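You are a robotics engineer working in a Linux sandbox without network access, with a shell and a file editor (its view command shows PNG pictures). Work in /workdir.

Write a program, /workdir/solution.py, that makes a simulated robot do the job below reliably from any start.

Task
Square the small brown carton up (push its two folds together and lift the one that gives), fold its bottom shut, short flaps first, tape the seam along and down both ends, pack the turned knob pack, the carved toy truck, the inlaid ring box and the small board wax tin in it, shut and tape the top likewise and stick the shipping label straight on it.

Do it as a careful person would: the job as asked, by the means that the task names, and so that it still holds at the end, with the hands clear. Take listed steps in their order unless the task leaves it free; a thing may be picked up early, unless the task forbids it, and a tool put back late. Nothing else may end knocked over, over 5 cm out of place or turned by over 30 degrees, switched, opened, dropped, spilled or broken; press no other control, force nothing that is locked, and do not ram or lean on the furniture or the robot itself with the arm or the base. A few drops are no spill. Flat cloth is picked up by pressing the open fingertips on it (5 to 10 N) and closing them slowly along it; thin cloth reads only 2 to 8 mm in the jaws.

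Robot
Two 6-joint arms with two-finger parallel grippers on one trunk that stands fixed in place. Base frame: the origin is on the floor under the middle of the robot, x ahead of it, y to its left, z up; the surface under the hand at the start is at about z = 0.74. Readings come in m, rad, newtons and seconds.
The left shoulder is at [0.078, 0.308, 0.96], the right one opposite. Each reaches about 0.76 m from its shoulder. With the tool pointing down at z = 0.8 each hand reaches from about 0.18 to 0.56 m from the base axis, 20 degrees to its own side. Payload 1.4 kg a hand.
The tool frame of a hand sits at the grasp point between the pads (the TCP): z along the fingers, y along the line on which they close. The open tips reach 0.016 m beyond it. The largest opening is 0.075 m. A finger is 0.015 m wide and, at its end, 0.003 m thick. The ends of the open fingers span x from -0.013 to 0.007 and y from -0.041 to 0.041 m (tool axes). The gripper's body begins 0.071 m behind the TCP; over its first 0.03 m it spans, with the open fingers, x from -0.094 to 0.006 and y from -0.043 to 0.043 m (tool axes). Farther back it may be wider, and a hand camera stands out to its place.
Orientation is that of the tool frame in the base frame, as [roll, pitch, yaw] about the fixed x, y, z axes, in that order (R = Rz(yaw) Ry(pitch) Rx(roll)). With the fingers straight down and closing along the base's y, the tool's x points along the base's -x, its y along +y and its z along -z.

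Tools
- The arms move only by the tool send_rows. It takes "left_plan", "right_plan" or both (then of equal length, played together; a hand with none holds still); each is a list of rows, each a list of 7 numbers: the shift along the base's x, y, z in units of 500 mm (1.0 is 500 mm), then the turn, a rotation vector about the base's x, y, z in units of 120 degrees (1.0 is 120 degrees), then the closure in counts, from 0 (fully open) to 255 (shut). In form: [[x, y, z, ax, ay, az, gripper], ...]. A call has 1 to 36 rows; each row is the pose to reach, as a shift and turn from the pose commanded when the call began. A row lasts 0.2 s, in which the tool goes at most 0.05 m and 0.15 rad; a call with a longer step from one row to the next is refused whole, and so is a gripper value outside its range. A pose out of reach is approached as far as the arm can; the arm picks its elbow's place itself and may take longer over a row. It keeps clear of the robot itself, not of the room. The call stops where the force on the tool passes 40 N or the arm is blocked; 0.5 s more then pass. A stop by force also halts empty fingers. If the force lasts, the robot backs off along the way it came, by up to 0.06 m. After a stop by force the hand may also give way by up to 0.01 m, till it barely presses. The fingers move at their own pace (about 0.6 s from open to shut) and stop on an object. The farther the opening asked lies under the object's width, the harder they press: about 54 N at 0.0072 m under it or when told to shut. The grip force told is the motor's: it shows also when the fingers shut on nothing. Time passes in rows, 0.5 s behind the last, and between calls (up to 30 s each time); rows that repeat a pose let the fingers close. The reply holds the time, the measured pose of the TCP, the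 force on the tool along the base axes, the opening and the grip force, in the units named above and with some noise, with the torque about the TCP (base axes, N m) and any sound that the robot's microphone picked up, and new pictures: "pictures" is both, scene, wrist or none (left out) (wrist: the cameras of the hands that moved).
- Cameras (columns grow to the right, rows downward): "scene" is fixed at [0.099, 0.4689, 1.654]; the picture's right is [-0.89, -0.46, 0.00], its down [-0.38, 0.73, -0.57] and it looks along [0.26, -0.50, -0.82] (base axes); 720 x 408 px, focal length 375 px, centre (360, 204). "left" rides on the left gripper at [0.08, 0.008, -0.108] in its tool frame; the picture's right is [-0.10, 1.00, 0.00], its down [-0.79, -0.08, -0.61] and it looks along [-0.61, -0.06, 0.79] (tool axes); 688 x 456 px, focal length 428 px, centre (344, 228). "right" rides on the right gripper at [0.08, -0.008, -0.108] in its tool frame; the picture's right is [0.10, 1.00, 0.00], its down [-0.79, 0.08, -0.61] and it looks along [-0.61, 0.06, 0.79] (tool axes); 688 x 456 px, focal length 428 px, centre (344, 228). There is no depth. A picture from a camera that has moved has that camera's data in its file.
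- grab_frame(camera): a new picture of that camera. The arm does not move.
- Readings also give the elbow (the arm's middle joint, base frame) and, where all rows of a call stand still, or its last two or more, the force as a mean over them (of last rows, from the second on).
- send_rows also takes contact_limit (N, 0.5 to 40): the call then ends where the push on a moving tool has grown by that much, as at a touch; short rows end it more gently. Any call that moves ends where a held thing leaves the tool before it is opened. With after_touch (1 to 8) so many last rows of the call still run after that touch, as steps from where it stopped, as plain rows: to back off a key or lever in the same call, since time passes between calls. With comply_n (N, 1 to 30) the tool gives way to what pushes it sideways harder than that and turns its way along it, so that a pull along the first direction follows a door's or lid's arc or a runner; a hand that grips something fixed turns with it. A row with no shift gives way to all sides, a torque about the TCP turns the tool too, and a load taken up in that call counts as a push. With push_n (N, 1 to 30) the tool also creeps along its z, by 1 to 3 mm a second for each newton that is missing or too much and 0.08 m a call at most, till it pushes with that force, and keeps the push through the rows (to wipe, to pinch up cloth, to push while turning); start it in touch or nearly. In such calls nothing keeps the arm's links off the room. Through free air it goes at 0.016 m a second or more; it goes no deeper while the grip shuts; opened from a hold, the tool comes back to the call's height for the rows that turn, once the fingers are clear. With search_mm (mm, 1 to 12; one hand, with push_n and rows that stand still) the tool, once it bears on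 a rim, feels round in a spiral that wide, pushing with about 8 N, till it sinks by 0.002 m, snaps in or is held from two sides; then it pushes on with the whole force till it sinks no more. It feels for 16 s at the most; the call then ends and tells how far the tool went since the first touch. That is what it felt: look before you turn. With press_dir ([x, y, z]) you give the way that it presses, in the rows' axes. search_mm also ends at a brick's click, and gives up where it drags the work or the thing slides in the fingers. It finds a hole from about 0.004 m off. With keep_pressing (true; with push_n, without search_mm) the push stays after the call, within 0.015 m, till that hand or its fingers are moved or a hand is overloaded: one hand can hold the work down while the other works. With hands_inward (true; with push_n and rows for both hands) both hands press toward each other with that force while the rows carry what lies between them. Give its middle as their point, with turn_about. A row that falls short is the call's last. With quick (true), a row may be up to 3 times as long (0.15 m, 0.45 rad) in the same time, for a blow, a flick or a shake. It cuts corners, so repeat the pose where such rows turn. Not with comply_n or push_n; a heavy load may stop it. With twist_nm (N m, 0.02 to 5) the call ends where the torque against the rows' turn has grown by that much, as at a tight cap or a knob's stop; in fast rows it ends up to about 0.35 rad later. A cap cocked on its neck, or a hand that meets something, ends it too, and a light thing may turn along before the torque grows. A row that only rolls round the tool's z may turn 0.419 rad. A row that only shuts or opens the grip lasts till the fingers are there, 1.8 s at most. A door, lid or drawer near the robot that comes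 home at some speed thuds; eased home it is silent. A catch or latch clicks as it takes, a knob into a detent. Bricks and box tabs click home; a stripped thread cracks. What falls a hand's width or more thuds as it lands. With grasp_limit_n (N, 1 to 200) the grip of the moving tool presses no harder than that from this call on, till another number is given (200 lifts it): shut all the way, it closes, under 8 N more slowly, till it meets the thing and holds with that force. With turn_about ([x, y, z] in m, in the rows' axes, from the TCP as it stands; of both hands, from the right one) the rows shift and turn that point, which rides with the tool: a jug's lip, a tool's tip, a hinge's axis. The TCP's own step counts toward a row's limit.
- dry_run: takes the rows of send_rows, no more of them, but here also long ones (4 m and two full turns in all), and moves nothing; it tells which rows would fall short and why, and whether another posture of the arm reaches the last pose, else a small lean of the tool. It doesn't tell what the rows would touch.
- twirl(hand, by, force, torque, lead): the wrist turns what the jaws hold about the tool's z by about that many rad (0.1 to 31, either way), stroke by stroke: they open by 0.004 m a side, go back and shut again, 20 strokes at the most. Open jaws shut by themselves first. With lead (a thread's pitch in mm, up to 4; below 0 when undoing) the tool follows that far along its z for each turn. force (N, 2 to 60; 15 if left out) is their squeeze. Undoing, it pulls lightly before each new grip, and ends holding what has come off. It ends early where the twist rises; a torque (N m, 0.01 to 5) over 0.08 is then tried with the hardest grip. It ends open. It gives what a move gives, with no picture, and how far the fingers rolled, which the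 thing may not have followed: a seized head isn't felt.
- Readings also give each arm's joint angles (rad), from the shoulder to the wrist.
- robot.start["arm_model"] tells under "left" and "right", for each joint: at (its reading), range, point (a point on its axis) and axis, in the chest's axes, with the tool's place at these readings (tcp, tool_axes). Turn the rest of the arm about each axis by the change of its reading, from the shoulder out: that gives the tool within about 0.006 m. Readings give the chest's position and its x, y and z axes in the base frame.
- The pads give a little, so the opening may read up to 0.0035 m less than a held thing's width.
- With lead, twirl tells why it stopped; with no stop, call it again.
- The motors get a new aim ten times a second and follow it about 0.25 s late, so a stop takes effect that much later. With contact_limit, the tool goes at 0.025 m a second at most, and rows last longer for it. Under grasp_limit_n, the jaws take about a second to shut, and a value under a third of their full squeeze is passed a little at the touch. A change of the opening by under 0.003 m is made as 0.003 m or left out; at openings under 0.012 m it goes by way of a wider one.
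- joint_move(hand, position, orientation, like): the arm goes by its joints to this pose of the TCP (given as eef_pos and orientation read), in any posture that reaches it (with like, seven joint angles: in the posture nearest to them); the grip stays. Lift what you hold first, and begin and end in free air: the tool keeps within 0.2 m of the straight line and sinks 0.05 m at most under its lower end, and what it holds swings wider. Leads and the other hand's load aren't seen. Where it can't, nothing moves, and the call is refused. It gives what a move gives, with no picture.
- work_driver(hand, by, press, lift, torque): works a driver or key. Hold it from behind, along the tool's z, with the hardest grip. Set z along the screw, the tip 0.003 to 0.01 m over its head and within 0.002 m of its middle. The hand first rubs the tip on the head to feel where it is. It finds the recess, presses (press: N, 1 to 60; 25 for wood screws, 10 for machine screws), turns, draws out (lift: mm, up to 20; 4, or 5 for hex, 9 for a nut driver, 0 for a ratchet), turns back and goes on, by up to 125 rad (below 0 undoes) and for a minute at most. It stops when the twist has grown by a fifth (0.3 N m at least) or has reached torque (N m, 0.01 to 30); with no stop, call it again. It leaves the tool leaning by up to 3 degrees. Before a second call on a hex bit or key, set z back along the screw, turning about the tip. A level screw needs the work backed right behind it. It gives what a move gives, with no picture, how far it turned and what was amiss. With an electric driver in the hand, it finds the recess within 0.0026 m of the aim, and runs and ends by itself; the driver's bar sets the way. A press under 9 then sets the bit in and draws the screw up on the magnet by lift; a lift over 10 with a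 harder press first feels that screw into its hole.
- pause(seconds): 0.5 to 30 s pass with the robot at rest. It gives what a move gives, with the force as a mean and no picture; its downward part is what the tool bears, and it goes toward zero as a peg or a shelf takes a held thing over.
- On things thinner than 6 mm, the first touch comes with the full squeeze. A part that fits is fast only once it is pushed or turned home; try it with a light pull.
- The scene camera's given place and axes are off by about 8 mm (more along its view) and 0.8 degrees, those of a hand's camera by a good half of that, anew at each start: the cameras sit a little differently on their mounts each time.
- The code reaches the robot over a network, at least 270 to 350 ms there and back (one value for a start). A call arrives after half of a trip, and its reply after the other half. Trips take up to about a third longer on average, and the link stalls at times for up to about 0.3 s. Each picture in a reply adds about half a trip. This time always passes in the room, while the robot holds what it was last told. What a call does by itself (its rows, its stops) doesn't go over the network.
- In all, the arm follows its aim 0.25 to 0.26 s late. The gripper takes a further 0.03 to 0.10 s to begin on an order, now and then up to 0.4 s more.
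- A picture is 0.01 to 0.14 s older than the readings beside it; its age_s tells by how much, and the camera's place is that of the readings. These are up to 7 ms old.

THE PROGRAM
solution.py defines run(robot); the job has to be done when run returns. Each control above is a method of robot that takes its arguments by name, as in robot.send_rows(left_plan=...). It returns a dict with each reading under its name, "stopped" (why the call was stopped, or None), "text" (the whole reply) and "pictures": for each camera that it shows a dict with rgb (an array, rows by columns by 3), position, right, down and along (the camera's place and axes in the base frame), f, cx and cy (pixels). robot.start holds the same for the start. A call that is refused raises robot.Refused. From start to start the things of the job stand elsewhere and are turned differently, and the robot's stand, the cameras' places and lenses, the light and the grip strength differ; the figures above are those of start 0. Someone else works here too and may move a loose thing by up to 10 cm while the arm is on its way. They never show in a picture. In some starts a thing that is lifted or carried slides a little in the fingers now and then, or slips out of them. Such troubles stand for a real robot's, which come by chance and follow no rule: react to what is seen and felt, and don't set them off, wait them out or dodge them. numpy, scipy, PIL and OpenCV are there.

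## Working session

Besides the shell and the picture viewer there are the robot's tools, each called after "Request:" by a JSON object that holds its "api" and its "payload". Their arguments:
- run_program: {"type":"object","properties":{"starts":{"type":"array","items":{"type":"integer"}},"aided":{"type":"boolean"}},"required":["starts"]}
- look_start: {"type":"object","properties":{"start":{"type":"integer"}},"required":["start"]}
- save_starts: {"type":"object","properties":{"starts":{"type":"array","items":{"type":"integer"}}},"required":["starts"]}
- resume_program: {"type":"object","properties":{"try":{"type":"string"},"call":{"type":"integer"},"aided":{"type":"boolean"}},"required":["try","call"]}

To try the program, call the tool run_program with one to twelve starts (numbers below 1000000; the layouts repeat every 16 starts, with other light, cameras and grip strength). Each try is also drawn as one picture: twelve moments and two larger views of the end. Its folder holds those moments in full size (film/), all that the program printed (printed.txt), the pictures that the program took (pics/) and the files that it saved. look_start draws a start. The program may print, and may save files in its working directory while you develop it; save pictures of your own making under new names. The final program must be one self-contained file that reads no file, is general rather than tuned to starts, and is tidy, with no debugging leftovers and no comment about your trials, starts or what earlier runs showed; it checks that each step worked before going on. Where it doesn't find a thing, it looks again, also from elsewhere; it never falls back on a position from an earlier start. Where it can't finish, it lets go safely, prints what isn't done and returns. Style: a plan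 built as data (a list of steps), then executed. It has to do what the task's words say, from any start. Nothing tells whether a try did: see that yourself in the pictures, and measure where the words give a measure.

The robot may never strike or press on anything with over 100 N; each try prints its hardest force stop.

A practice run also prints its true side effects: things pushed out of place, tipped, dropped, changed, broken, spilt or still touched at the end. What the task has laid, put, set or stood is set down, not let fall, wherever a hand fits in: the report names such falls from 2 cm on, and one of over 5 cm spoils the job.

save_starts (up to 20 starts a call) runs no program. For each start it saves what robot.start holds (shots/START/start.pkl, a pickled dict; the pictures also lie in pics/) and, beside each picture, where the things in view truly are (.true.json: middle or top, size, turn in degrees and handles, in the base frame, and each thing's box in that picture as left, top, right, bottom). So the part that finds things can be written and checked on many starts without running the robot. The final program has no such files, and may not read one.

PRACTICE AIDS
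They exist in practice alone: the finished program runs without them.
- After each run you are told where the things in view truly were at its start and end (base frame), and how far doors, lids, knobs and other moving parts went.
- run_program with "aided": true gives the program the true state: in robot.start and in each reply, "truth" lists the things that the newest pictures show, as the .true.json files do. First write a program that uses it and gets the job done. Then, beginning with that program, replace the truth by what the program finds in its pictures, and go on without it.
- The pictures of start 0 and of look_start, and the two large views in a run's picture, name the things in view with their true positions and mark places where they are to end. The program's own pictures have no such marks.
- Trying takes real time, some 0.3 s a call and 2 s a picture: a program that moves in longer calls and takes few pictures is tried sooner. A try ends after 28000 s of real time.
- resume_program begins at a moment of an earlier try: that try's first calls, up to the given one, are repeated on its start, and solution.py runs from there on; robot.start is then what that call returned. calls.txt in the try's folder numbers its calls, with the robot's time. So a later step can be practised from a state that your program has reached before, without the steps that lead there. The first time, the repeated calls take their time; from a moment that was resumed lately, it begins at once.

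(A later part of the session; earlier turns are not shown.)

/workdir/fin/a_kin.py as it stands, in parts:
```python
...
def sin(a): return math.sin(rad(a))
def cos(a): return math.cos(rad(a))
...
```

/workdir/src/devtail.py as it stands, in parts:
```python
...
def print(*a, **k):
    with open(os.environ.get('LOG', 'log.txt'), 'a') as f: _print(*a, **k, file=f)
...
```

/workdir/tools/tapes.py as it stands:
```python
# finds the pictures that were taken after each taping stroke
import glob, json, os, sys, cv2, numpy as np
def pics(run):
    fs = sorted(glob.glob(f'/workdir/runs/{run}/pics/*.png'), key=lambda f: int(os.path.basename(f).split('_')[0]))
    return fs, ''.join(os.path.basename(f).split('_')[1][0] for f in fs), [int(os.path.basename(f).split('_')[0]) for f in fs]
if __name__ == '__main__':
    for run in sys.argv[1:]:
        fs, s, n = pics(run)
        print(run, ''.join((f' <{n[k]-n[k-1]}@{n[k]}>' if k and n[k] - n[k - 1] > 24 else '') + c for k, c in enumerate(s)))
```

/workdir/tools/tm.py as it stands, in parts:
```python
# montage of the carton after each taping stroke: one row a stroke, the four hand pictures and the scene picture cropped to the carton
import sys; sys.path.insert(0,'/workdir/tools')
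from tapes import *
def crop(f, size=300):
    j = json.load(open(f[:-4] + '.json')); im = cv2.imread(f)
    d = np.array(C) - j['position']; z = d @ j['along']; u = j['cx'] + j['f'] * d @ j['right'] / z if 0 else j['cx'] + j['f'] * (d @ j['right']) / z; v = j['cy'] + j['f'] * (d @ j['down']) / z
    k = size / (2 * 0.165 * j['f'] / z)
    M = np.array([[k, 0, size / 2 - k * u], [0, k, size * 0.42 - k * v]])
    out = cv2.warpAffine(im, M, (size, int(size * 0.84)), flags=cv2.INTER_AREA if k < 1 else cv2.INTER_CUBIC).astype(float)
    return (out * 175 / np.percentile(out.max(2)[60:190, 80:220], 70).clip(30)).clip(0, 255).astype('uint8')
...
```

View /workdir/pics/a.png

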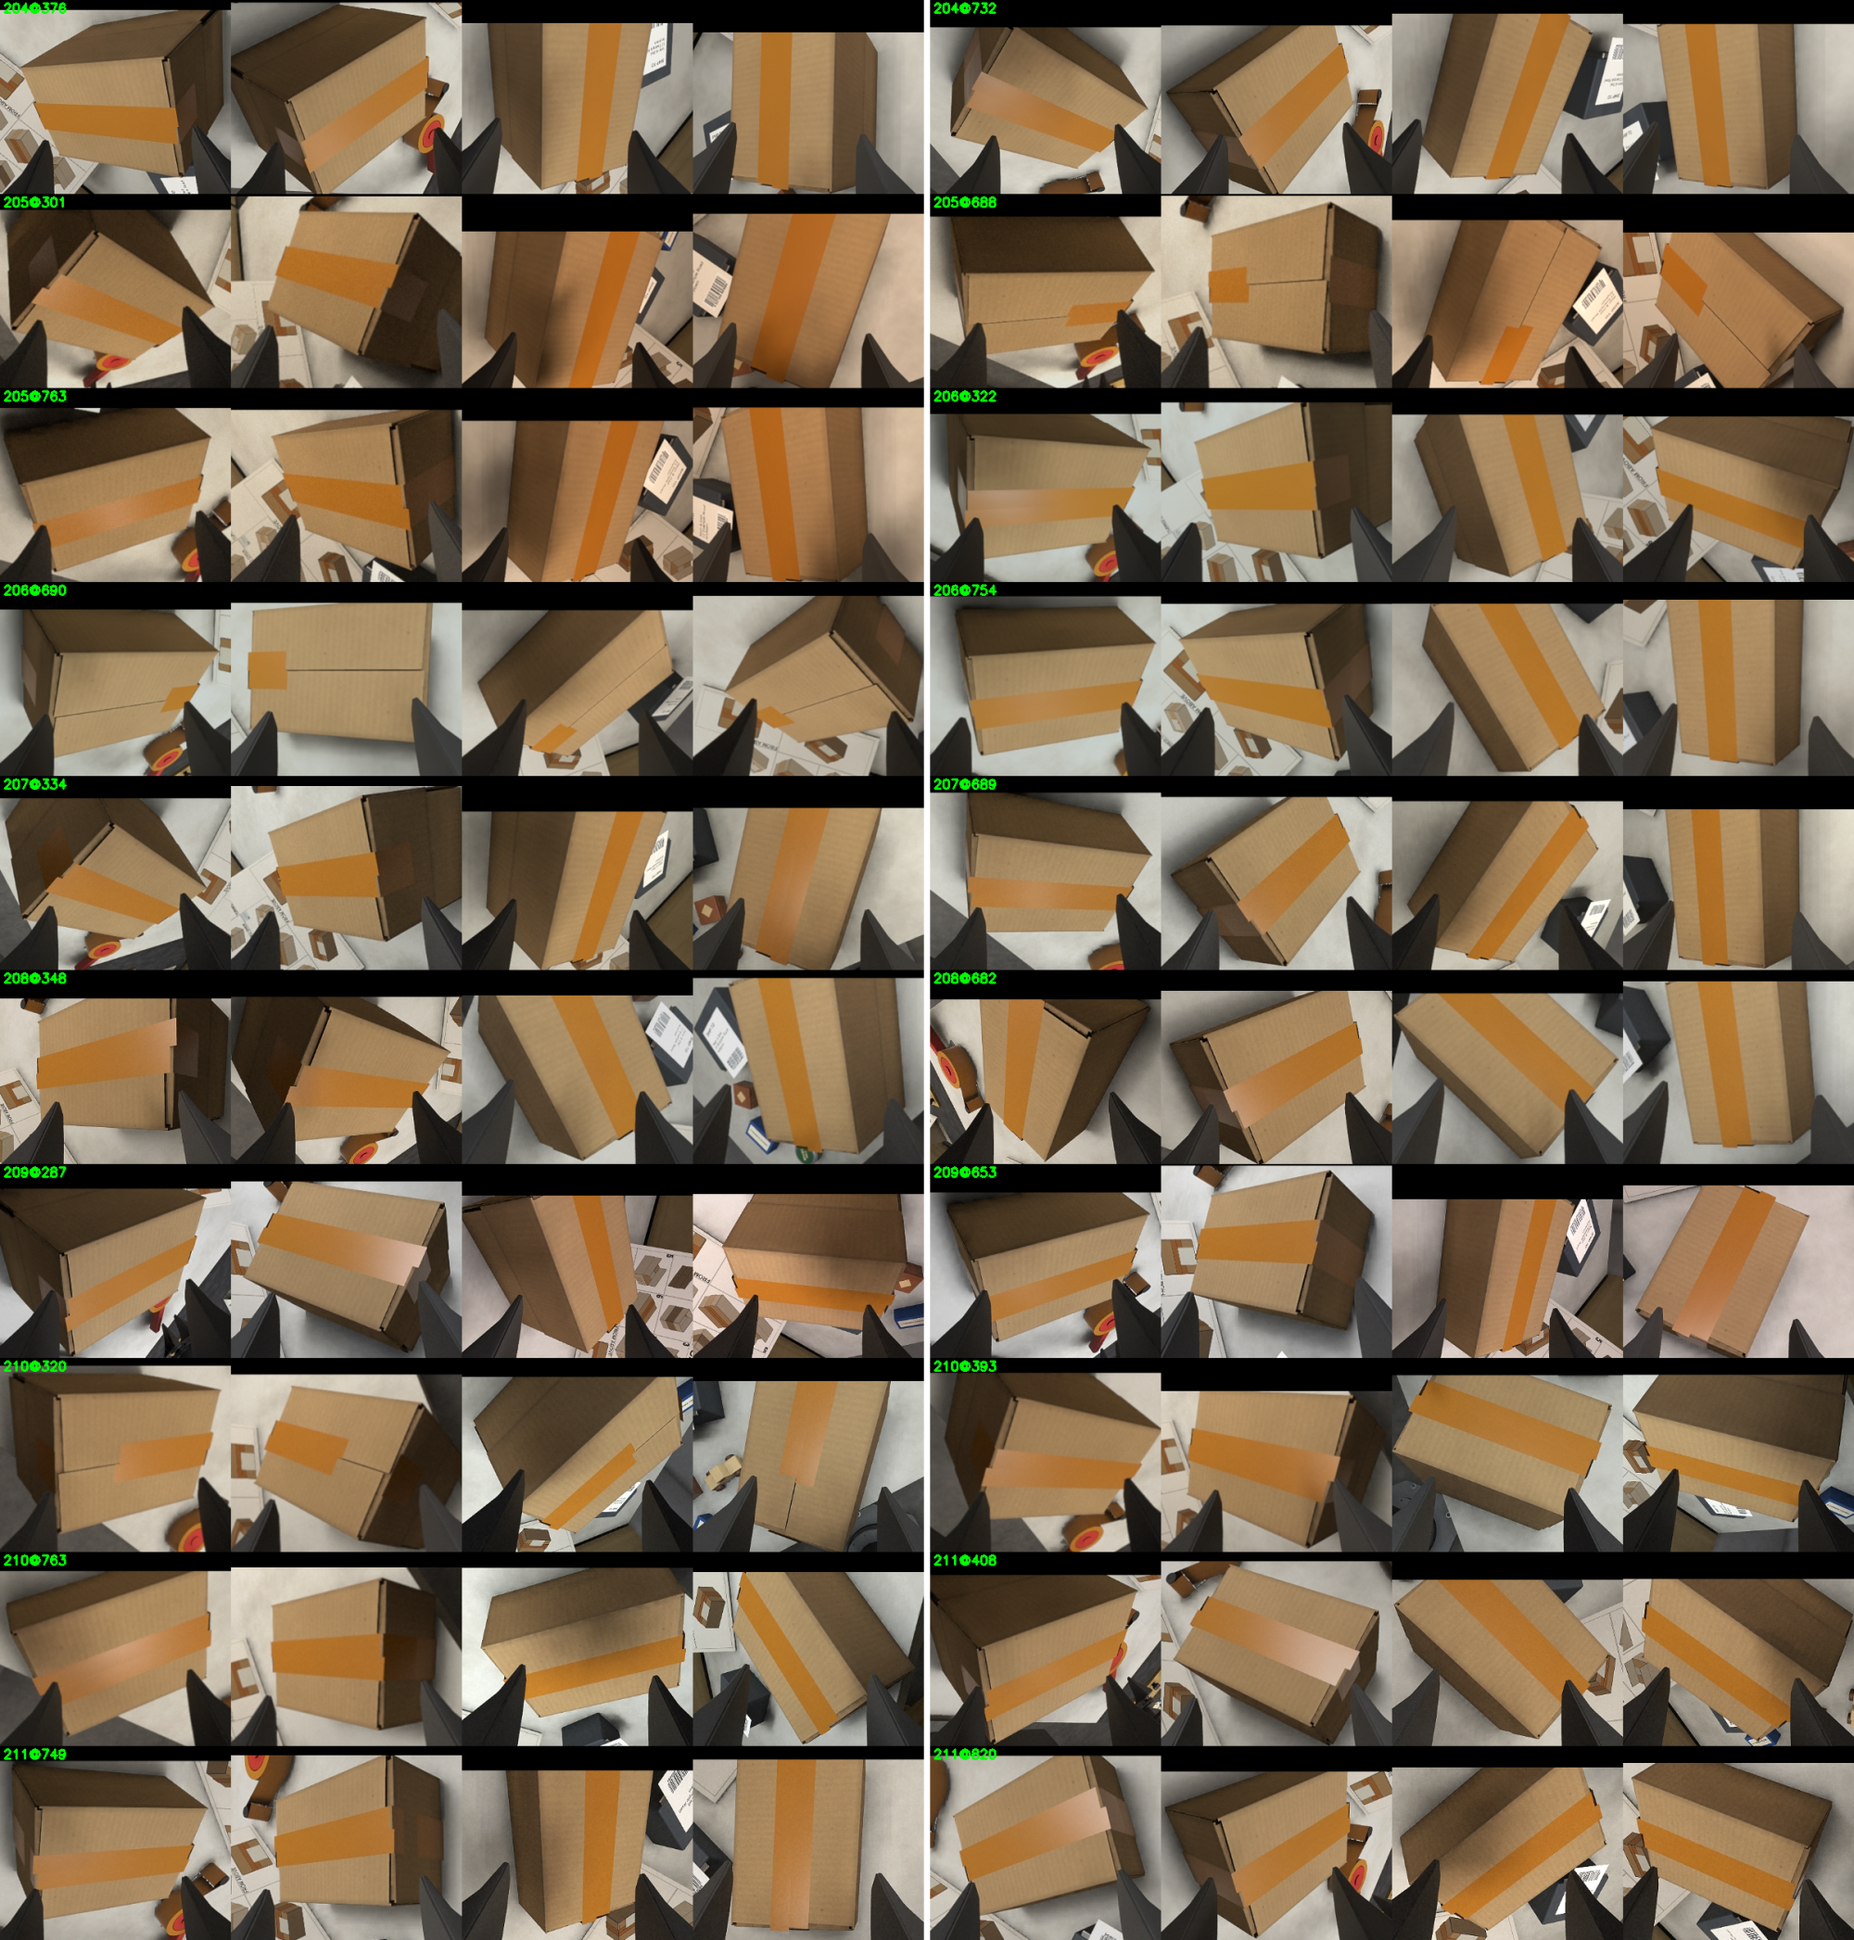

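```bash
cd /workdir; cat > tools/wall.py <<'E'
import sys; sys.path.insert(0,'/workdir/tools')
from tapes import *
W={200:(.503,-.182,-44),201:(.525,-.19,-36),202:(.521,-.187,-37),203:(.484,-.257,-40),204:(.493,-.206,-45),205:(.508,-.252,-39),206:(.5,-.178,-43),207:(.51,-.169,-41),208:(.491,-.191,-38),209:(.511,-.252,-39),210:(.495,-.219,-40),211:(.467,-.26,-47)}
tiles=[]
for st,(x,y,a) in W.items():
    run=f'107_start{st}'; fs,s,n=pics(run)
    ks=[k for k in range(1,len(s)) if n[k]-n[k-1]>36 and s[k-1]=='r' and s[k:k+5]=='llrrs']
    C=np.array([x,y,.795]); N=np.array([np.cos(np.radians(a)),np.sin(np.radians(a)),0]); c=[]
    for k in range(ks[-1],len(fs)):
        j=json.load(open(fs[k][:-4]+'.json')); d=C-j['position']; z=d@j['along']; u=j['cx']+j['f']*(d@j['right'])/z; v=j['cy']+j['f']*(d@j['down'])/z
        if z>0 and -20<u<2*j['cx']+20 and -20<v<2*j['cy']: c.append((-(d@N)/np.linalg.norm(d),k,u,v))
    c=sorted(c)[::-1][:2]; print(st,[(round(w,2),n[k]) for w,k,_,_ in c])
    for w,k,u,v in c:
        im=cv2.resize(cv2.imread(fs[k]),(480,318),interpolation=cv2.INTER_AREA); im=(255*(im/255.)**0.7).astype('uint8'); cv2.putText(im,f'{st}@{n[k]}',(4,16),0,.55,(0,255,0),2); tiles.append(im)
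cv2.imwrite('/workdir/pics/a.png',np.vstack([np.hstack(tiles[k:k+4]) for k in range(0,24,4)]))
E
python3 tools/wall.py
```

```text
200 [(np.float64(0.24), 836), (np.float64(0.22), 838)]
201 [(np.float64(-0.16), 943), (np.float64(-0.18), 956)]
202 [(np.float64(0.05), 855), (np.float64(-0.04), 869)]
203 [(np.float64(0.15), 951), (np.float64(0.01), 859)]
204 [(np.float64(0.03), 766), (np.float64(-0.24), 847)]
205 [(np.float64(-0.28), 822), (np.float64(-0.32), 813)]
206 [(np.float64(-0.06), 783), (np.float64(-0.14), 894)]
207 [(np.float64(0.02), 835), (np.float64(-0.14), 831)]
208 [(np.float64(0.09), 819), (np.float64(0.09), 827)]
209 [(np.float64(-0.17), 686), (np.float64(-0.17), 680)]
210 [(np.float64(0.13), 886), (np.float64(-0.05), 901)]
211 [(np.float64(-0.03), 942), (np.float64(-0.06), 854)]
```

```bash
cd /workdir && ls fin bak tools && cmp solution.py bak/solution_2220.py && echo same && cat fin/j_seal.py
```

```text
bak:
fin_0822
fin_1000
fin_1130
fin_1200
fin_1310
fin_1400
fin_1500
fin_1530
fin_1730
fin_1755
fin_1905
fin_2220
solution_2220.py

fin:
a_kin.py
b_bot.py
c_things.py
d_see.py
e_find.py
f_holds.py
g_job.py
h_carry.py
i_carton.py
j_seal.py
k_pack.py
l_label.py
z_plan.py

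tools:
L.py
b.sh
ba.py
body.py
cal1.py
cal2.py
clean.py
common.py
crop.py
dr.py
dry.py
dry2.py
ed.py
fr.py
heard.py
lay.py
lays.py
lg.py
mk.sh
mont.py
pnp.py
sheet.py
tapes.py
tm.py
top.py
truth.py
wall.py
x.sh
same

# ---------------------------------------------------------------- shutting and taping an end

SHEARS = (0, 0.7, 1.4, 2.1, -1.5, -2.3, -3.1, -3.9, 0, 0.7, -0.7)       # N


def press_in(job, hold, hands):
    """Pushes the flaps in by stages, each with the force that the last one took. Gives the greatest angles that they reached.

    While the flaps pass the rim, a shear pulls the carton square so that they fit between its walls. Where one catches
    on a wall, more shear is tried, and then less. The hands lean apart as far as they must.
    """
    shears = list(np.clip(0.27 * (90 - job.carton.skew), 0, 1.8) * (hold.DEEP > 90) + V(*SHEARS))
    efforts, lifts, history, spare = np.ones(len(hands)), np.zeros(len(hands)), [np.full(len(hands), -90)] * 4, 0.005
    for _ in range(34):
        angles, felt, sunk = np.transpose([hold.felt(hand, job.arms[hand]) for hand in hands])
        job.log_fold(angles, felt, sunk)
        if np.ptp(angles) > 60 or any((sunk > 15) & (angles < 45)): break
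        history.append(angles)
        if all((angles > hold.DEEP + hold.PAST - 4) | (angles > hold.ENOUGH) & (angles < history[-3] + 3)): break
        if 70 < angles.min() < min(100, history[-2].min() + 2.5): shears.pop(0)
        if not shears or 100 < angles.min() < history[-5].min() + 2: break
        if angles.mean() > 12: efforts = np.clip(0.3 * efforts + 0.7 * felt, 0.8, 1.7)
        lifts = np.clip(lifts + 0.7 * sunk, 0, 12)
        goals = np.minimum(np.maximum(angles, 0) + 13, min(max(angles.min(), 0) + 28, hold.DEEP + hold.PAST))
        for hold.away in range(0, 15, 2):
            ways = {hand: hold.push(hand, goal, effort, 0, shears[0] * (50 < angles.min() < 100), lift)
                    for hand, goal, effort, lift in zip(hands, goals, efforts, lifts)}
            if job.spare(ways) > spare: break
        job.log_away(hold.away, job.spare(ways))
        if not job.move(ways, step=5): spare += 0.006
    return np.clip(np.max(history, 0), 0, hold.DEEP)


def fold_pair(job, kind):
    """Pushes two facing flaps well past where they are to stay, and holds them there while their creases set."""
    def angle(hand): return job.carton.upper[kind.FLAPS[hand]]
    def standing(): return [hand for hand in HANDS if angle(hand) < 0.7 * kind.REST]
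    def start(hand, out): return hold.push(hand, max(angle(hand) - 25, 0), 0, out)

    hold, hands = job.hold(kind), standing() or HANDS
    job.gather({hand: start(hand, 24).back(0, 30) if hand in hands else hold.brace(hand, 0).back(0, 60) for hand in HANDS})
    for hand in {*HANDS} - {*hands}: job.move({hand: [hold.brace(hand, 0.3), hold.brace(hand, 1)]}, step=8, hold=2)
    job.move({hand: [start(hand, 24), start(hand, 5)] for hand in hands}, step=15)
    reached = dict(zip(hands, press_in(job, hold, hands)))
    job.call('pause', seconds=CREASE_SETS)
    job.move({hand: [hold.push(hand, reached[hand] * share) for share in (0.8, 0.65, 0.47)] for hand in hands}, step=15)
    job.withdraw({hand: arm.goal().back(0, 60) for hand, arm in job.arms.items()})
    for hand in hands: job.carton = job.carton.with_flaps(kind.FLAPS[hand], max(angle(hand), kind.REST * min(reached[hand] / kind.ENOUGH, 1)))
    job.see_carton()
    return min(map(angle, HANDS)) > 0.9 * kind.REST if kind.DEEP > 90 else min(reached.values()) > kind.ENOUGH and not standing()


def fold_short(job):
    bring_back(job)
    if not fold_pair(job, ShortFolding): raise Trouble('a short flap does not stay folded')


def fold_long(job):
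    """Folds the long flaps. They wedge on a short flap that has sprung up too far, which is then folded again."""
    bring_back(job)
    if fold_pair(job, LongFolding): return
    if job.carton.upper[::2].max() < 25: fold_short(job)
    raise Trouble('a long flap does not stay folded')


def sounds(job, ways, **options):
    """Plays a stretch of the stroke, and gives what the tape was heard to do on it: rip off the roll, or snap."""
    before = len(job.heard)
    job.play({'right': ways}, **options)
    return re.findall('rip|snap', job.heard[before:])


def up_and_over(job, hold):
    """Rolls the gun up the near wall, and on till it is felt to have gone over the edge. Tells whether the tape took on the wall."""
    end, push = hold.END, V(-hold.PUSH * hold.firm, 0, 0)
    job.play({'right': [hold.roller(end, hold.LOW), hold.roller(end, hold.LOW, push)],
              'left': [hold.shut(0, 40, V(0, 0, -16)), hold.shut(0, 40, V(3, 0, -16))]}, step=8, hold=3)
    taken = sounds(job, hold.roller(end, 34, push), step=6)[-1:] == ['rip']
    job.heard, wall = '', hold.miss(job.right)[0]
    if abs(wall + hold.GIVE) > 16: raise Trouble('the roller does not meet the wall where it should')
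    hold.off = V(wall + hold.GIVE, 0, 0)
    for down in range(26, -20, -5):
        job.play({'right': hold.roller(end, down, 0.8 * push)}, step=5)
        if hold.miss(job.right)[0] < -hold.GIVE - 5: break
    else:
        raise Trouble('the roller does not get over the edge')
    job.play({'right': [hold.roller(end - 16, 0, V(-2, 0, -1)), hold.roller(end - 20, 0, V(-0.5, 0, -6))],
              'left': hold.shut(0, 40, V(0, 0, -16))}, step=4, hold=1)
    return taken


def over_and_down(job, hold):
    """Lets the roller over the far edge, rolls it down that wall and tips the gun till its blade cuts the tape.
    Tells whether the tape came down the wall in one piece."""
    end, push = -hold.END, V(hold.PUSH * hold.firm, 0, 0)
    hold.off = hold.off + UP * (hold.miss(job.right)[2] + hold.GIVE - 2)
    job.play({'right': [hold.roller(end + 8, 1, -3 * UP), hold.roller(end - 10, 8), hold.roller(end - 10, 31)]}, step=6)
    job.play({'right': hold.roller(end, 31, push), 'left': hold.steady(0, V(-3, 0, -16))}, hold=3)
    if hold.miss(job.right)[0] > 25: raise Trouble('the roller does not meet the wall where it should')
    whole = 'snap' not in job.heard
    down = sounds(job, hold.roller(end, hold.LOW, push), step=5)[:1] == ['rip']
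    for tipped in hold.CUT + V(0, 6, 12):
        if 'snap' in sounds(job, hold.roller(end, hold.LOW, push, tipped), turn=0.04, hold=1): break
    job.play({'right': [hold.roller(end, hold.LOW, ZERO, hold.CUT), hold.roller(end - 22, hold.LOW, ZERO, hold.CUT)],
              'left': hold.steady(0, V(0, 0, -16))}, step=8)
    return whole and down


def lay_tape(job):
    """Tapes the seam in one stroke. Tells whether the tape was heard to pay out on both walls and the top without tearing."""
    hold = job.hold(Taping, firm=min(1 + 0.15 * job.flawed, 1.45))
    press = -6 * hold.firm * UP
    job.go('left', hold.shut(62, 75)); job.settle('left')
    job.travel('right', hold.roller(hold.END + 25, hold.LOW), job.boxes('gun'), turn=0.08); job.settle('right')
    if not job.right.holds(): raise Trouble('the gun has slipped out of the hand')
    job.play({'left': hold.shut(30, 75, -3 * UP)}, step=10)
    job.move({'left': [hold.shut(10, 60, -7 * UP), hold.shut(0, 40, -9 * UP)]}, step=3, hold=1)
    job.play({'left': [hold.shut(0, 40, -force * UP) for force in (10, 11, 12, 13, 14)]}, hold=2)
    taken = up_and_over(job, hold)
    job.play({'right': hold.roller(hold.PAUSE, 0, press)}, step=7)
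    job.carton = job.carton.but(upper=[90] * 4)
    job.withdraw({'left': hold.shut(25, 40)})
    job.play({'left': [hold.steady(30), hold.steady(3), hold.steady(0, -16 * UP)]}, step=10, hold=1)
    along = sounds(job, [hold.roller(x, 0, press) for x in (0, -55, -103)], step=8).count('rip') >= 2
    laid = over_and_down(job, hold) and along and taken
    job.withdraw({'left': hold.steady(50)})
    job.rest('left', boxes=job.boxes('gun'))
    job.withdraw({'right': hold.roller(-hold.END - 22, -45, ZERO, hold.CUT)})
    if not along: job.carton = hold.carton
    return laid


def tape_seen(job):
    """Whether the flaps are seen to stay shut, with tape all along their seam."""
    views = job.see_carton()
    at, top = job.carton.frame, job.carton.rim + BOARD
    contrasts = V(*[tape_contrast(views, at(x, 0, top), at.along(0, 1)) for x in range(-90, 91, 45)])
    job.log_tape(contrasts, views)
    return job.carton.upper.min() > 80 and not (contrasts < 0.15).any()


def tape(job):
    if job.carton.upper[::2].min() < 0.7 * LongFolding.REST: fold_long(job)
    lay_gun_ready(job)
    pick(job, 'gun', lambda: (0, 'right', GUN_GRIP))
    laid = lay_tape(job)
    set_down(job, 'right')
    if not (tape_seen(job) and laid):
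        job.flawed += 1
        raise Trouble('the tape does not lie as it should')
```

```bash
cd /workdir && cat fin/z_plan.py && ls runs | tail -15 && cat runs/107_start201/printed.txt
```

```text
# ---------------------------------------------------------------- the plan

def sealing(end):
    return [(f'fold the short {end} flaps', fold_short),
            (f'fold the long {end} flaps', fold_long),
            (f'tape the {end}', tape)]


PLAN = [('look the table over', survey),
        ('choose where to work', arrange),
        ('square the carton up', square),
        ('stand it bottom up', stand_up),
        *sealing('bottom'),
        ('lay it on its side', lay_down),
        ('stand it on its bottom', stand_up),
        *[(f'pack the {name}', pack, name) for name in GOODS],
        *sealing('top'),
        ('make way to the label', make_way_to_label),
        ('stick the label on', label),
        ('press the label down', press_label),
        ('put the tape gun back', return_gun),
        ('take the hands clear', Job.rest)]
TRIES = 5


def let_go(job):
    """Draws both hands back from the work, and sets down what they hold."""
    for hand, arm in job.arms.items():
        arm.relax()
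        if 1 < arm.gap < 10: job.move({hand: Way(gap=30)}, hold=2)
    job.withdraw({hand: arm.goal().back(0 if arm.holds() else 25, 45) for hand, arm in job.arms.items()}, step=10)
    for hand in list(job.holding): set_down(job, hand)
    if job.layout: job.rest()


def succeeds(job, step, *args):
    try:
        step(job, *args)
    except (Trouble, job.robot.Refused) as trouble:
        job.trouble = str(trouble)
        job.log_text(f'TROUBLE #{job.n} {step.__name__}: {trouble}')
        return False
    return True


def work(job, step, *args):
    """Does a step of the plan. After trouble it lets go, looks at the carton afresh and tries again."""
    for _ in range(TRIES):
        if not job.doubts and succeeds(job, step, *args): return True
        succeeds(job, let_go)
        if job.layout: succeeds(job, Job.see_carton)
    return False


def run(robot):
    job = Job(robot)
    for k, (what, *step) in enumerate(PLAN):
        if not work(job, *step):
            print(f'Could not {what}: {job.trouble}. Not done:', '; '.join(later for later, *_ in PLAN[k:]))
            return
    print('The carton is packed, taped and labelled.')
106_start6
106_start8
106_start9
107_start200
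107_start201
107_start202
107_start203
107_start204
107_start205
107_start206
107_start207
107_start208
107_start209
107_start210
107_start211
Could not tape the top: the tape does not lie as it should. Not done: tape the top; make way to the label; stick the label on; press the label down; put the tape gun back; take the hands clear
```

```bash
cd /workdir && ls runs/107_start201 | head -20 && wc -l runs/107_start201/calls.txt && tail -60 runs/107_start201/calls.txt | cut -c1-220 && cat tools/b.sh && cat tools/wall.py
```

```text
calls.txt
film
film.png
pics
printed.txt
solution.py
901 runs/107_start201/calls.txt
842 2188.4 s send_rows
843 2190.8 s send_rows
844 2192.7 s send_rows
845 2198.3 s send_rows
846 2199.5 s send_rows
847 2200.7 s send_rows
848 2211.1 s send_rows
849 2213.9 s send_rows
850 2215.2 s send_rows
851 2216.9 s send_rows
852 2220.1 s send_rows
853 2222.4 s send_rows
854 2225.5 s send_rows
855 2227.5 s send_rows
856 2228.8 s send_rows
857 2229.9 s send_rows
858 2231.2 s send_rows
859 2233.6 s send_rows
860 2236.1 s send_rows
861 2237.7 s send_rows
862 2241.3 s send_rows
863 2246.2 s send_rows
864 2249.3 s send_rows
865 2251.2 s send_rows
866 2253.5 s send_rows
867 2256.9 s send_rows
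868 2258.8 s send_rows
869 2260.9 s send_rows
870 2263.0 s send_rows
871 2265.2 s send_rows
872 2269.8 s send_rows
873 2272.3 s send_rows
874 2282.8 s send_rows
875 2284.5 s send_rows
876 2286.2 s send_rows
877 2287.5 s send_rows
878 2289.2 s send_rows
879 2290.9 s send_rows
880 2292.6 s send_rows
881 2297.6 s send_rows
882 2297.9 s grab_frame
883 2304.2 s send_rows
884 2304.6 s grab_frame
885 2310.0 s send_rows
886 2310.4 s grab_frame
887 2315.8 s send_rows
888 2316.1 s grab_frame
889 2316.7 s grab_frame
890 2320.3 s send_rows
891 2324.4 s send_rows
892 2327.8 s send_rows
893 2333.0 s send_rows
894 2333.3 s grab_frame
895 2339.9 s send_rows
896 2340.2 s grab_frame
897 2343.4 s send_rows
898 2343.7 s grab_frame
899 2348.1 s send_rows
900 2348.4 s grab_frame
901 2349.0 s grab_frame
#!/bin/bash
# b.sh FIRST LAST TRACE [resume run] [extra file]
cd /workdir; cat fin/*.py src/devtail.py $5 > solution.py; echo "FIRST, LAST, TRACE, RESUME = $1, $2, [$3], '$4'" >> solution.py; python3 -m py_compile solution.py
import sys; sys.path.insert(0,'/workdir/tools')
from tapes import *
W={200:(.503,-.182,-44),201:(.525,-.19,-36),202:(.521,-.187,-37),203:(.484,-.257,-40),204:(.493,-.206,-45),205:(.508,-.252,-39),206:(.5,-.178,-43),207:(.51,-.169,-41),208:(.491,-.191,-38),209:(.511,-.252,-39),210:(.495,-.219,-40),211:(.467,-.26,-47)}
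tiles=[]
for st,(x,y,a) in W.items():
    run=f'107_start{st}'; fs,s,n=pics(run)
    ks=[k for k in range(1,len(s)) if n[k]-n[k-1]>36 and s[k-1]=='r' and s[k:k+5]=='llrrs']
    C=np.array([x,y,.795]); N=np.array([np.cos(np.radians(a)),np.sin(np.radians(a)),0]); c=[]
    for k in range(ks[-1],len(fs)):
        j=json.load(open(fs[k][:-4]+'.json')); d=C-j['position']; z=d@j['along']; u=j['cx']+j['f']*(d@j['right'])/z; v=j['cy']+j['f']*(d@j['down'])/z
        if z>0 and -20<u<2*j['cx']+20 and -20<v<2*j['cy']: c.append((-(d@N)/np.linalg.norm(d),k,u,v))
    c=sorted(c)[::-1][:2]; print(st,[(round(w,2),n[k]) for w,k,_,_ in c])
    for w,k,u,v in c:
        im=cv2.resize(cv2.imread(fs[k]),(480,318),interpolation=cv2.INTER_AREA); im=(255*(im/255.)**0.7).astype('uint8'); cv2.putText(im,f'{st}@{n[k]}',(4,16),0,.55,(0,255,0),2); tiles.append(im)
cv2.imwrite('/workdir/pics/a.png',np.vstack([np.hstack(tiles[k:k+4]) for k in range(0,24,4)]))
```

```bash
cd /workdir && grep -n "def tape_contrast" -A32 fin/*.py && grep -n "def see_carton" -A40 fin/g_job.py && grep -n "def tour" -A40 fin/*.py
```

```text
fin/e_find.py:203:def tape_contrast(views, at, across):
fin/e_find.py-204-    """How much a place on the carton differs in colour from the card to either side of it; nan where it is not seen."""
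fin/e_find.py-205-    X = at + np.outer((-45, -8, 0, 8, 45), across) / 1000
fin/e_find.py-206-    found = []
fin/e_find.py-207-    for view in views:
fin/e_find.py-208-        colours = np.array([laid_on(view, field, X[None])[0] for field in (view.strength, np.log(view.light))]).T
fin/e_find.py-209-        found.append(norm(colours[1:4].mean(0) - colours[[0, 4]], axis=1).min())
fin/e_find.py-210-    return np.fmax.reduce(found, initial=np.nan)
165:    def see_carton(self, *hands):
166-        """Looks at the carton from the scene camera and with the hands, and brings its state up to date. Gives the views."""
167-        views = []
168-        for _ in range(3):
169-            for hand in hands or HANDS:
170-                middle, sides = corners(self.carton.boxes()[::3]).mean((0, 1)), [self.carton.frame.along(0, SIDE[hand], 1.1)]
171-                views += self.tour(hand, [middle] * 2, self.boxes(), (0.33, 0.45), () if self.carton.lying else sides)
172-            views.append(self.eyes.look('scene'))
173-            carton, share = seen_carton(views, (self.carton, *self.doubts))
174-            self.log(carton, share, views)
175-            if share > 0.5:
176-                self.carton, self.doubts = carton, []
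177-                return views
178-            self.rest(*hands)
179-        raise Trouble('the carton is not to be seen as it should be')
180-
181-
182-UNEXPLORED = [(V(0.5, 0, TABLE), LEVEL, V(0.4, 1, 0.09)), (V(0.86, -0.3, TABLE), LEVEL, V(0.3, 0.4, 0.4)),
183-              (V(0.4, 0.9, 1), LEVEL, V(1, 0.33, 1)), (V(0.4, -1, 1), LEVEL, V(1, 0.28, 1))]
184-OVERVIEW = {'left': [(0.27, 0.2), (0.5, 0.25), (0.52, 0.05)], 'right': [(0.45, -0.5), (0.64, -0.3), (0.24, -0.35)]}
185-CARTON_MARKS = {'left': [(-70, -70), (-70, 70), (-40, 0), (0, -60), (0, 60), (-70, 0)],
186-                'right': [(-50, -70), (-50, 70), (200, -70), (200, 70), (75, 0), (150, 0)]}
187-
188-
189-def survey(job):
190-    """Looks at the table from many postures, and calibrates arms and cameras on the flat carton."""
191-    first = [job.eyes.refresh(View(camera, job.robot.start['pictures'][camera], job.arms)) for camera in ('scene', 'right')]
192-    job.rest(boxes=UNEXPLORED)
193-    views = [job.eyes.look('scene')]
194-    spot = flat_carton(first + views)
195-    for hand in ('right', 'left'):
196-        views += job.tour(hand, [V(x, y, TABLE) for x, y in OVERVIEW[hand]], UNEXPLORED, (0.36, 0.48))
197-        if spot is None: spot = flat_carton(views)
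198-        if spot is None: raise Trouble('the flat carton is not to be seen')
199-        views += job.tour(hand, [on_table(*spot)(*mark) for mark in CARTON_MARKS[hand]], UNEXPLORED)
200-        job.rest(hand, boxes=UNEXPLORED)
201-    job.carton, share = job.eyes.calibrate(views, spot, (50, 45, 30, 18, 10, 6))
202-    job.log(job.carton, share, views)
203-    if share < 0.5: raise Trouble('the pictures of the flat carton do not agree')
204-    job.near, job.sides = table_edges(views)
205-    for name in ('feeder', 'leaflet', 'gun', *GOODS):
fin/g_job.py:123:    def tour(self, hand, targets, boxes, reach=(0.27, 0.42), sides=()):
fin/g_job.py-124-        """Takes a hand's picture of each target that it can get a view of."""
fin/g_job.py-125-        for way in self.viewpoints(hand, targets, boxes, reach, sides):
fin/g_job.py-126-            try: self.travel(hand, way, boxes)
fin/g_job.py-127-            except Trouble: continue
fin/g_job.py-128-            yield self.eyes.look(hand)
fin/g_job.py-129-
fin/g_job.py-130-    def spot_of(self, name, views, near=None, witnesses=1):
fin/g_job.py-131-        """Where at least so many of the views show a thing, or None. What has a colour like its own is left out of them."""
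fin/g_job.py-132-        alike = ('carton', 'leaflet', 'gun', 'toy truck', 'ring box') if name in ('toy truck', 'ring box') else ()
fin/g_job.py-133-        spot, seen = locate(name, views, self.boxes(name, *{'carton', *self.spots} - {*alike}), near)
fin/g_job.py-134-        return spot if len({patch.view for patch in seen}) >= witnesses else None
fin/g_job.py-135-
fin/g_job.py-136-    def note(self, name, spot):
fin/g_job.py-137-        """Keeps a thing's new spot, at the one of its like turns that is nearest to the old; gives how far it moved."""
fin/g_job.py-138-        old = self.spots[name]
fin/g_job.py-139-        self.spots[name] = V(*spot[:2], old[2] + wrap(spot[2] - old[2], SYMMETRY[name]))
fin/g_job.py-140-        return norm(spot[:2] - old[:2])
fin/g_job.py-141-
fin/g_job.py-142-    def search(self, name):
fin/g_job.py-143-        """Looks for a thing ever wider about its last place. Gives its spot, or None, and the views."""
fin/g_job.py-144-        self.rest()
fin/g_job.py-145-        last, views = on_table(*self.spots[name]), [self.eyes.look('scene')]
fin/g_job.py-146-        hand = 'left' if last.origin[1] > -0.1 else 'right'
fin/g_job.py-147-        for spread in (30, 80, 150):
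fin/g_job.py-148-            views += self.tour(hand, [last(*self.rng.normal(size=2) * spread) for _ in range(2)], self.boxes() + UNEXPLORED[:1])
fin/g_job.py-149-            spot = self.spot_of(name, views)
fin/g_job.py-150-            if spot is not None: break
fin/g_job.py-151-            hand = OTHER[hand] if abs(last.origin[1]) < 0.25 else hand
fin/g_job.py-152-        return spot, views
fin/g_job.py-153-
fin/g_job.py-154-    def see_label(self, spot, boxes):
fin/g_job.py-155-        """Looks closely at the label on its feeder. Gives its exact spot, or None where it is not there, and the views."""
fin/g_job.py-156-        for reach in ((0.23, 0.3), (0.3, 0.4), (0.4, 0.5)):
fin/g_job.py-157-            views = list(self.tour('left', [on_table(*spot)(0, -10, LABEL_HEIGHT)] * 2, boxes, reach))
fin/g_job.py-158-            if views: break
fin/g_job.py-159-        else:
fin/g_job.py-160-            return None, []
fin/g_job.py-161-        spot, share = fit_label(views, spot, (14, 8, 4))
fin/g_job.py-162-        self.log_text(f'label {fmt(spot * V(1000, 1000, 1))} {share:.2f}')
fin/g_job.py-163-        return spot if share > 0.45 else None, views
```

```bash
cd /workdir && ls runs/107_start203/film && cat src/devtail.py && sed -n 92,128p fin/g_job.py
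```

```text
00_0s.png
01_93s.png
02_235s.png
03_407s.png
04_730s.png
05_944s.png
06_1261s.png
07_1620s.png
08_1906s.png
09_2056s.png
10_2237s.png
11_2295s.png

# ======== dev
import os, pickle, resource, sys, time
def fmt(v, k=0): return '[' + ' '.join(f'{x:.{k}f}' for x in v) + ']'
def _slim(v):
    w = copy.copy(v)
    for k in ('light', 'strength', 'hue', 'brown', 'hidden'): vars(w).pop(k, None)
    return w
FOLDS = True
class Dev(Job):
    n = 0; T = {}; trace = False; shots = []; gaps = []
    def call(s, name, **a):
        r = Job.call(s, name, **a); s.n += 1
        if r.get('truth'): s.T = {**s.T, **{t['name'].replace('small brown ', ''): t for t in r['truth']}}
        if r.get('stopped') or 'out of reach' in r.get('text', ''): print(f'  #{s.n} NOTE', str(r['stopped'])[:90], [l[:120] for l in r['text'].split('\n') if 'reach' in l])
        s.sounds = [l for l in r.get('text', '').split('\n') if l.startswith('heard')]
        if s.sounds and not s.trace: print(f'  #{s.n}', *s.sounds)
        s.gaps = s.gaps + [f'{a.gap:.1f}' for a in s.arms.values() if a.opening == 0 and a.gap < 1 and a.hand == 'left']
        if name == 'joint_move': print(f'  #{s.n} realigned', a['hand'])
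        return r
    def move(s, ways, **k):
        ok = Job.move(s, ways, **k)
        if s.trace and not any(w.joints for ws in ways.values() for w in (ws if isinstance(ws, list) else [ws])): s.say({h: (w[-1] if isinstance(w, list) else w).pt for h, w in ways.items()})
        return ok
    def log(s, c, share, views):
        s.views = views; o = f'  see #{s.n} {fmt(c.spot * V(1000, 1000, 1))} {share:.2f} n{len(views)}'
        if c.skew > 20: o += f' sk{c.skew:.0f} {fmt(c.upper)}'
        if 'carton' in s.T:
            t = s.T['carton']; m = panels(c.middle, c.skew, c.upper, c.lower)
            k = min((0, 2), key=lambda k: norm(m[3 * k][0] - t['centre'])); o += f" err{fmt((m[3 * k][0] - t['centre']) @ c.frame.R * 1000)}{wrap(c.spot[2] - t['yaw'], 180):.0f}"
        print(o)
    def log_layout(s, plans): a = s.layout; print('  layout', *[fmt(x * [1000, 1000, 1]) for x in (a.flat, a.standing, a.tipping, a.laid)], fmt([p.left_over for p in plans], 1))
    def log_hold(s, h): print(' ', type(h).__name__, ' '.join(f'{getattr(h, n):.{0 if abs(c[1]) > 1 else 2}f}' for n, c in h.CHOICES.items()), f'| {h.left_over:.1f}')
    def log_choice(s, name, b):
        t = f'  {name[:4]} #{s.n} {b[0]:.1f} ' + (f'{b[1][0]}{deg(math.acos(-b[2].R[2, 2])):.0f}' + fmt(s.spots[name] * V(1000, 1000, 1)) + fmt(b[3] * V(1000, 1000, 1)) if len(b) > 1 else '')
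        if t != getattr(s, 'said', ''): print(t)
        s.said = t
    def log_fold(s, a, f, k):
        if FOLDS: print(' ', fmt(a), fmt(f, 1), fmt(k), *[f"{t['now']:.0f}" for n, t in sorted(s.T.items()) if 'now' in t and 'flap' in n and 8 < t['now'] and abs(t['now'] - 90) > .35], end=';')
    def log_away(s, a, m): print(f'a{a}/{m * 1000:.0f}' if a or m < 0.009 else '', end='')
    def log_text(s, t): 'by_right' in t or 'direct' in t or print(' ', t)
    def shot(s, im):
        s.shots = s.shots + [cv2.resize(np.ascontiguousarray(im), (344, 228), interpolation=cv2.INTER_AREA)]
        rows = [np.hstack((s.shots + [s.shots[0] * 0] * 3)[k:k + 4]) for k in range(0, len(s.shots), 4)]; cv2.imwrite('peek.png', np.vstack(rows)[..., ::-1])
    def log_tape(s, c, views):
        print('  tape', fmt(c, 2), s.state()); at = s.carton.frame; e = 113.5
        u, y = np.meshgrid(np.arange(-200, 201, 1.), np.arange(-75, 76, 1.)); X = at.origin + np.stack([np.clip(u, -e, e), y, s.carton.rim + BOARD - np.maximum(abs(u) - e, 0)], -1) @ at.R.T / 1000
        N = np.stack([np.sign(u) * (abs(u) > e), 0 * u, 1. * (abs(u) <= e)], -1) @ at.R.T; out = np.zeros((*u.shape, 3))
        for m in (u < -e, abs(u) <= e, u > e):
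            def worth(v): d = v.p - X[m]; return np.nan_to_num(laid_on(v, v.light * 0 + 1, X) [m] * (d * N[m]).sum(-1) / norm(d, axis=-1)).mean()
            v = max(views, key=worth); uv = v.px(X).astype('float32'); im = cv2.remap(v.rgb, uv[..., 0], uv[..., 1], cv2.INTER_LINEAR)[m].astype(float)
            out[m] = im * 150 / np.percentile(im.max(1), 60).clip(10)
        for k in range(0, 81, 20): out[:8, [int(200 + e + k), int(200 - e - k)]] = 255
        s.shot(out.clip(0, 255).astype('uint8'))
    def log_hang(s, x, share, views, boxes):
        t = s.T.get('shipping label'); print('  hang', fmt(x, 1), f'{share:.2f}', t and wrap(t['yaw'] + 90 - s.T['carton']['yaw'], 180))
        for v in views:
            im = v.rgb.copy(); cv2.polylines(im, [cv2.convexHull(v.px(corners(boxes)[0]).astype('int32'))], True, (255, 0, 255)); s.shot(im)
    def say(s, pts):
        o = f'#{s.n}'; at = s.carton.frame
        for h, pt in pts.items():
            a = s.arms[h]; o += f" {h[0]}{fmt(at.local(a.pose(pt)[0]))} F{fmt(a.exerts(pt) @ at.R)}" + (f' g{a.gap:.0f}' if 0.5 < a.gap < 73 else '')
        now = s.state(); print(o, now if now != getattr(s, 'was', '') else '', *s.sounds); s.was = now
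    def state(s):
        T = s.T
        o = ' '.join(f"{''.join(w[0] for w in n.split()[1:-1])}{'W' if 'wall' in n else ''}={t['now']:.0f}" for n, t in sorted(T.items()) if 'now' in t and abs(t['now']) >= 1.5 and n not in ('carton back wall', 'carton right wall') and (s.carton.lower.min() < 45 or 'bottom' not in n))
        if 'carton' in T: o += f" c{fmt(V(*T['carton']['centre']) * 1000)}{T['carton']['yaw']:.0f}/{T['carton']['tilt']}"
        return o
def _enc(o):
    if isinstance(o, (Arm, Eyes, Carton, Frame, Way, View, Hold)): return ('@', type(o).__name__, {k: _enc(v) for k, v in vars(_slim(o) if isinstance(o, View) else o).items() if k != 'bot'})
    if isinstance(o, dict): return {k: _enc(v) for k, v in o.items()}
    if isinstance(o, (list, tuple)): return type(o)(map(_enc, o))
    return o
def _dec(o):
    if isinstance(o, tuple) and len(o) == 3 and isinstance(o[0], str) and o[0] == '@':
        x = object.__new__(globals()[o[1]]); vars(x).update(_dec(o[2])); return x
    if isinstance(o, dict): return {k: _dec(v) for k, v in o.items()}
    if isinstance(o, (list, tuple)): return type(o)(map(_dec, o))
    return o
def save_state(job, path, views=False):
    pickle.dump(_enc({k: v for k, v in vars(job).items() if k not in ('robot', 'reply', 'left', 'right', 'trace', 'shots') and (views or k != 'views')}), open(path, 'wb'))
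def load_state(path, robot=None):
    job = Dev(robot) if robot else object.__new__(Dev)
    vars(job).update(_dec(pickle.load(open(path, 'rb')))); job.eyes.bot = job; job.left, job.right = job.arms['left'], job.arms['right']
    job.heard = ''; job.stopped = None; vars(job)['holding'] = {}; vars(job).setdefault('flawed', 0); vars(job).setdefault('doubts', []); vars(job).setdefault('missed', [])
    if job.layout and hasattr(job.layout, '8 lean'):
        L = job.layout; old = {'5': '8', '6': '9', '7': '5', '8': '6', '9': '7'}
        job.layout = Arrangement([getattr(L, old.get(n[0], n[0]) + n[1:], c[0]) for n, c in Arrangement.CHOICES.items()], known={})
    if robot:
        for a in job.arms.values(): a.take(robot.start)
    return job
_print, _t0 = print, time.time()
def print(*a, **k):
    with open(os.environ.get('LOG', 'log.txt'), 'a') as f: _print(*a, **k, file=f)
if os.getcwd() == '/workdir' and os.path.basename(sys.argv[0]) != 'solution.py' and 'TOOLS' in globals(): print = _print
def run(robot):
    import traceback
    job = load_state(f'/workdir/runs/{RESUME}/s{FIRST}.pkl', robot) if RESUME else Dev(robot)
    for k, (what, *step) in enumerate(PLAN):
        if not FIRST <= k <= LAST: continue
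        job.trace = k in TRACE; t = time.process_time()
        try: ok = work(job, *step)
        except Exception: ok = False; job.trouble = traceback.format_exc()[-700:]
        if not ok:
            print(f'FAILED {k} {what} #{job.n}:', job.trouble); _print(f'FAILED {k} {what} #{job.n}:', job.trouble); save_state(job, 'fail.pkl', True); return
        if k in (5, 17, 18): print('  gaps', {g: job.gaps.count(g) for g in sorted(set(job.gaps))})
        job.gaps = []
        save_state(job, f's{k + 1}.pkl', True); vars(job).pop('views', None)
        print(f'{k} {what} #{job.n} cpu{time.process_time() - t:.0f} real{time.time() - _t0:.0f} m{resource.getrusage(0).ru_maxrss // 1024}', job.state() if job.trace else '')
    _print('done')
        try:
            self.go(order[0], ways[order[0]])
            for hand in order[1:]: self.travel(hand, ways[hand], self.boxes())
        except NoWay:
            self.rest()
            for hand in order[::-1]: self.travel(hand, ways[hand], self.boxes())
        self.settle(*ways)

    def viewpoints(self, hand, targets, boxes, reach, sides):
        """One viewpoint on each target, in postures that differ as much as they can, in a short order.

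        sides gives for the first targets from about which way they are to be seen.
        """
        points, own_room, chosen = hand_points(0.075), self.own_room(hand), []
        for target, side in itertools.zip_longest(targets, sides):
            fine = []
            for spread in np.linspace(0.1, 0.5, 600 if side is None else 2000):
                slant = unit(V(*self.rng.normal(size=2) * 0.55, 1) if side is None else unit(side) + self.rng.normal(size=3) * spread)
                way = watching(hand, target + slant * self.rng.uniform(*reach), target, self.rng.uniform(-180, 180))
                q, margin = way.solve(hand)
                ordinary = slant[2] > 0.6 and abs(q[4] - math.pi / 2) < 0.9 and margin > 0.2 and chain(hand, q)[2][3:, 0].min() > 0.14
                if ordinary and own_room(q) > 0.02 and clearance(hand, q, points, boxes) > 0.035:
                    unlike = [norm((q - c) * V(1.5, 1.5, 1.5, 1, 1, 0.6)) for c, _ in chosen] or [-norm(q - self.arms[hand].q)]
                    fine.append((min(unlike), q, way))
                    if len(fine) == (25 if side is None else 6): break
            if fine: chosen.append(max(fine, key=lambda f: f[0])[1:])
        q = self.arms[hand].q
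        while chosen:
            q, way = chosen.pop(int(np.argmin([abs(c - q).max() for c, _ in chosen])))
            yield way

    def tour(self, hand, targets, boxes, reach=(0.27, 0.42), sides=()):
        """Takes a hand's picture of each target that it can get a view of."""
        for way in self.viewpoints(hand, targets, boxes, reach, sides):
            try: self.travel(hand, way, boxes)
            except Trouble: continue
            yield self.eyes.look(hand)
```

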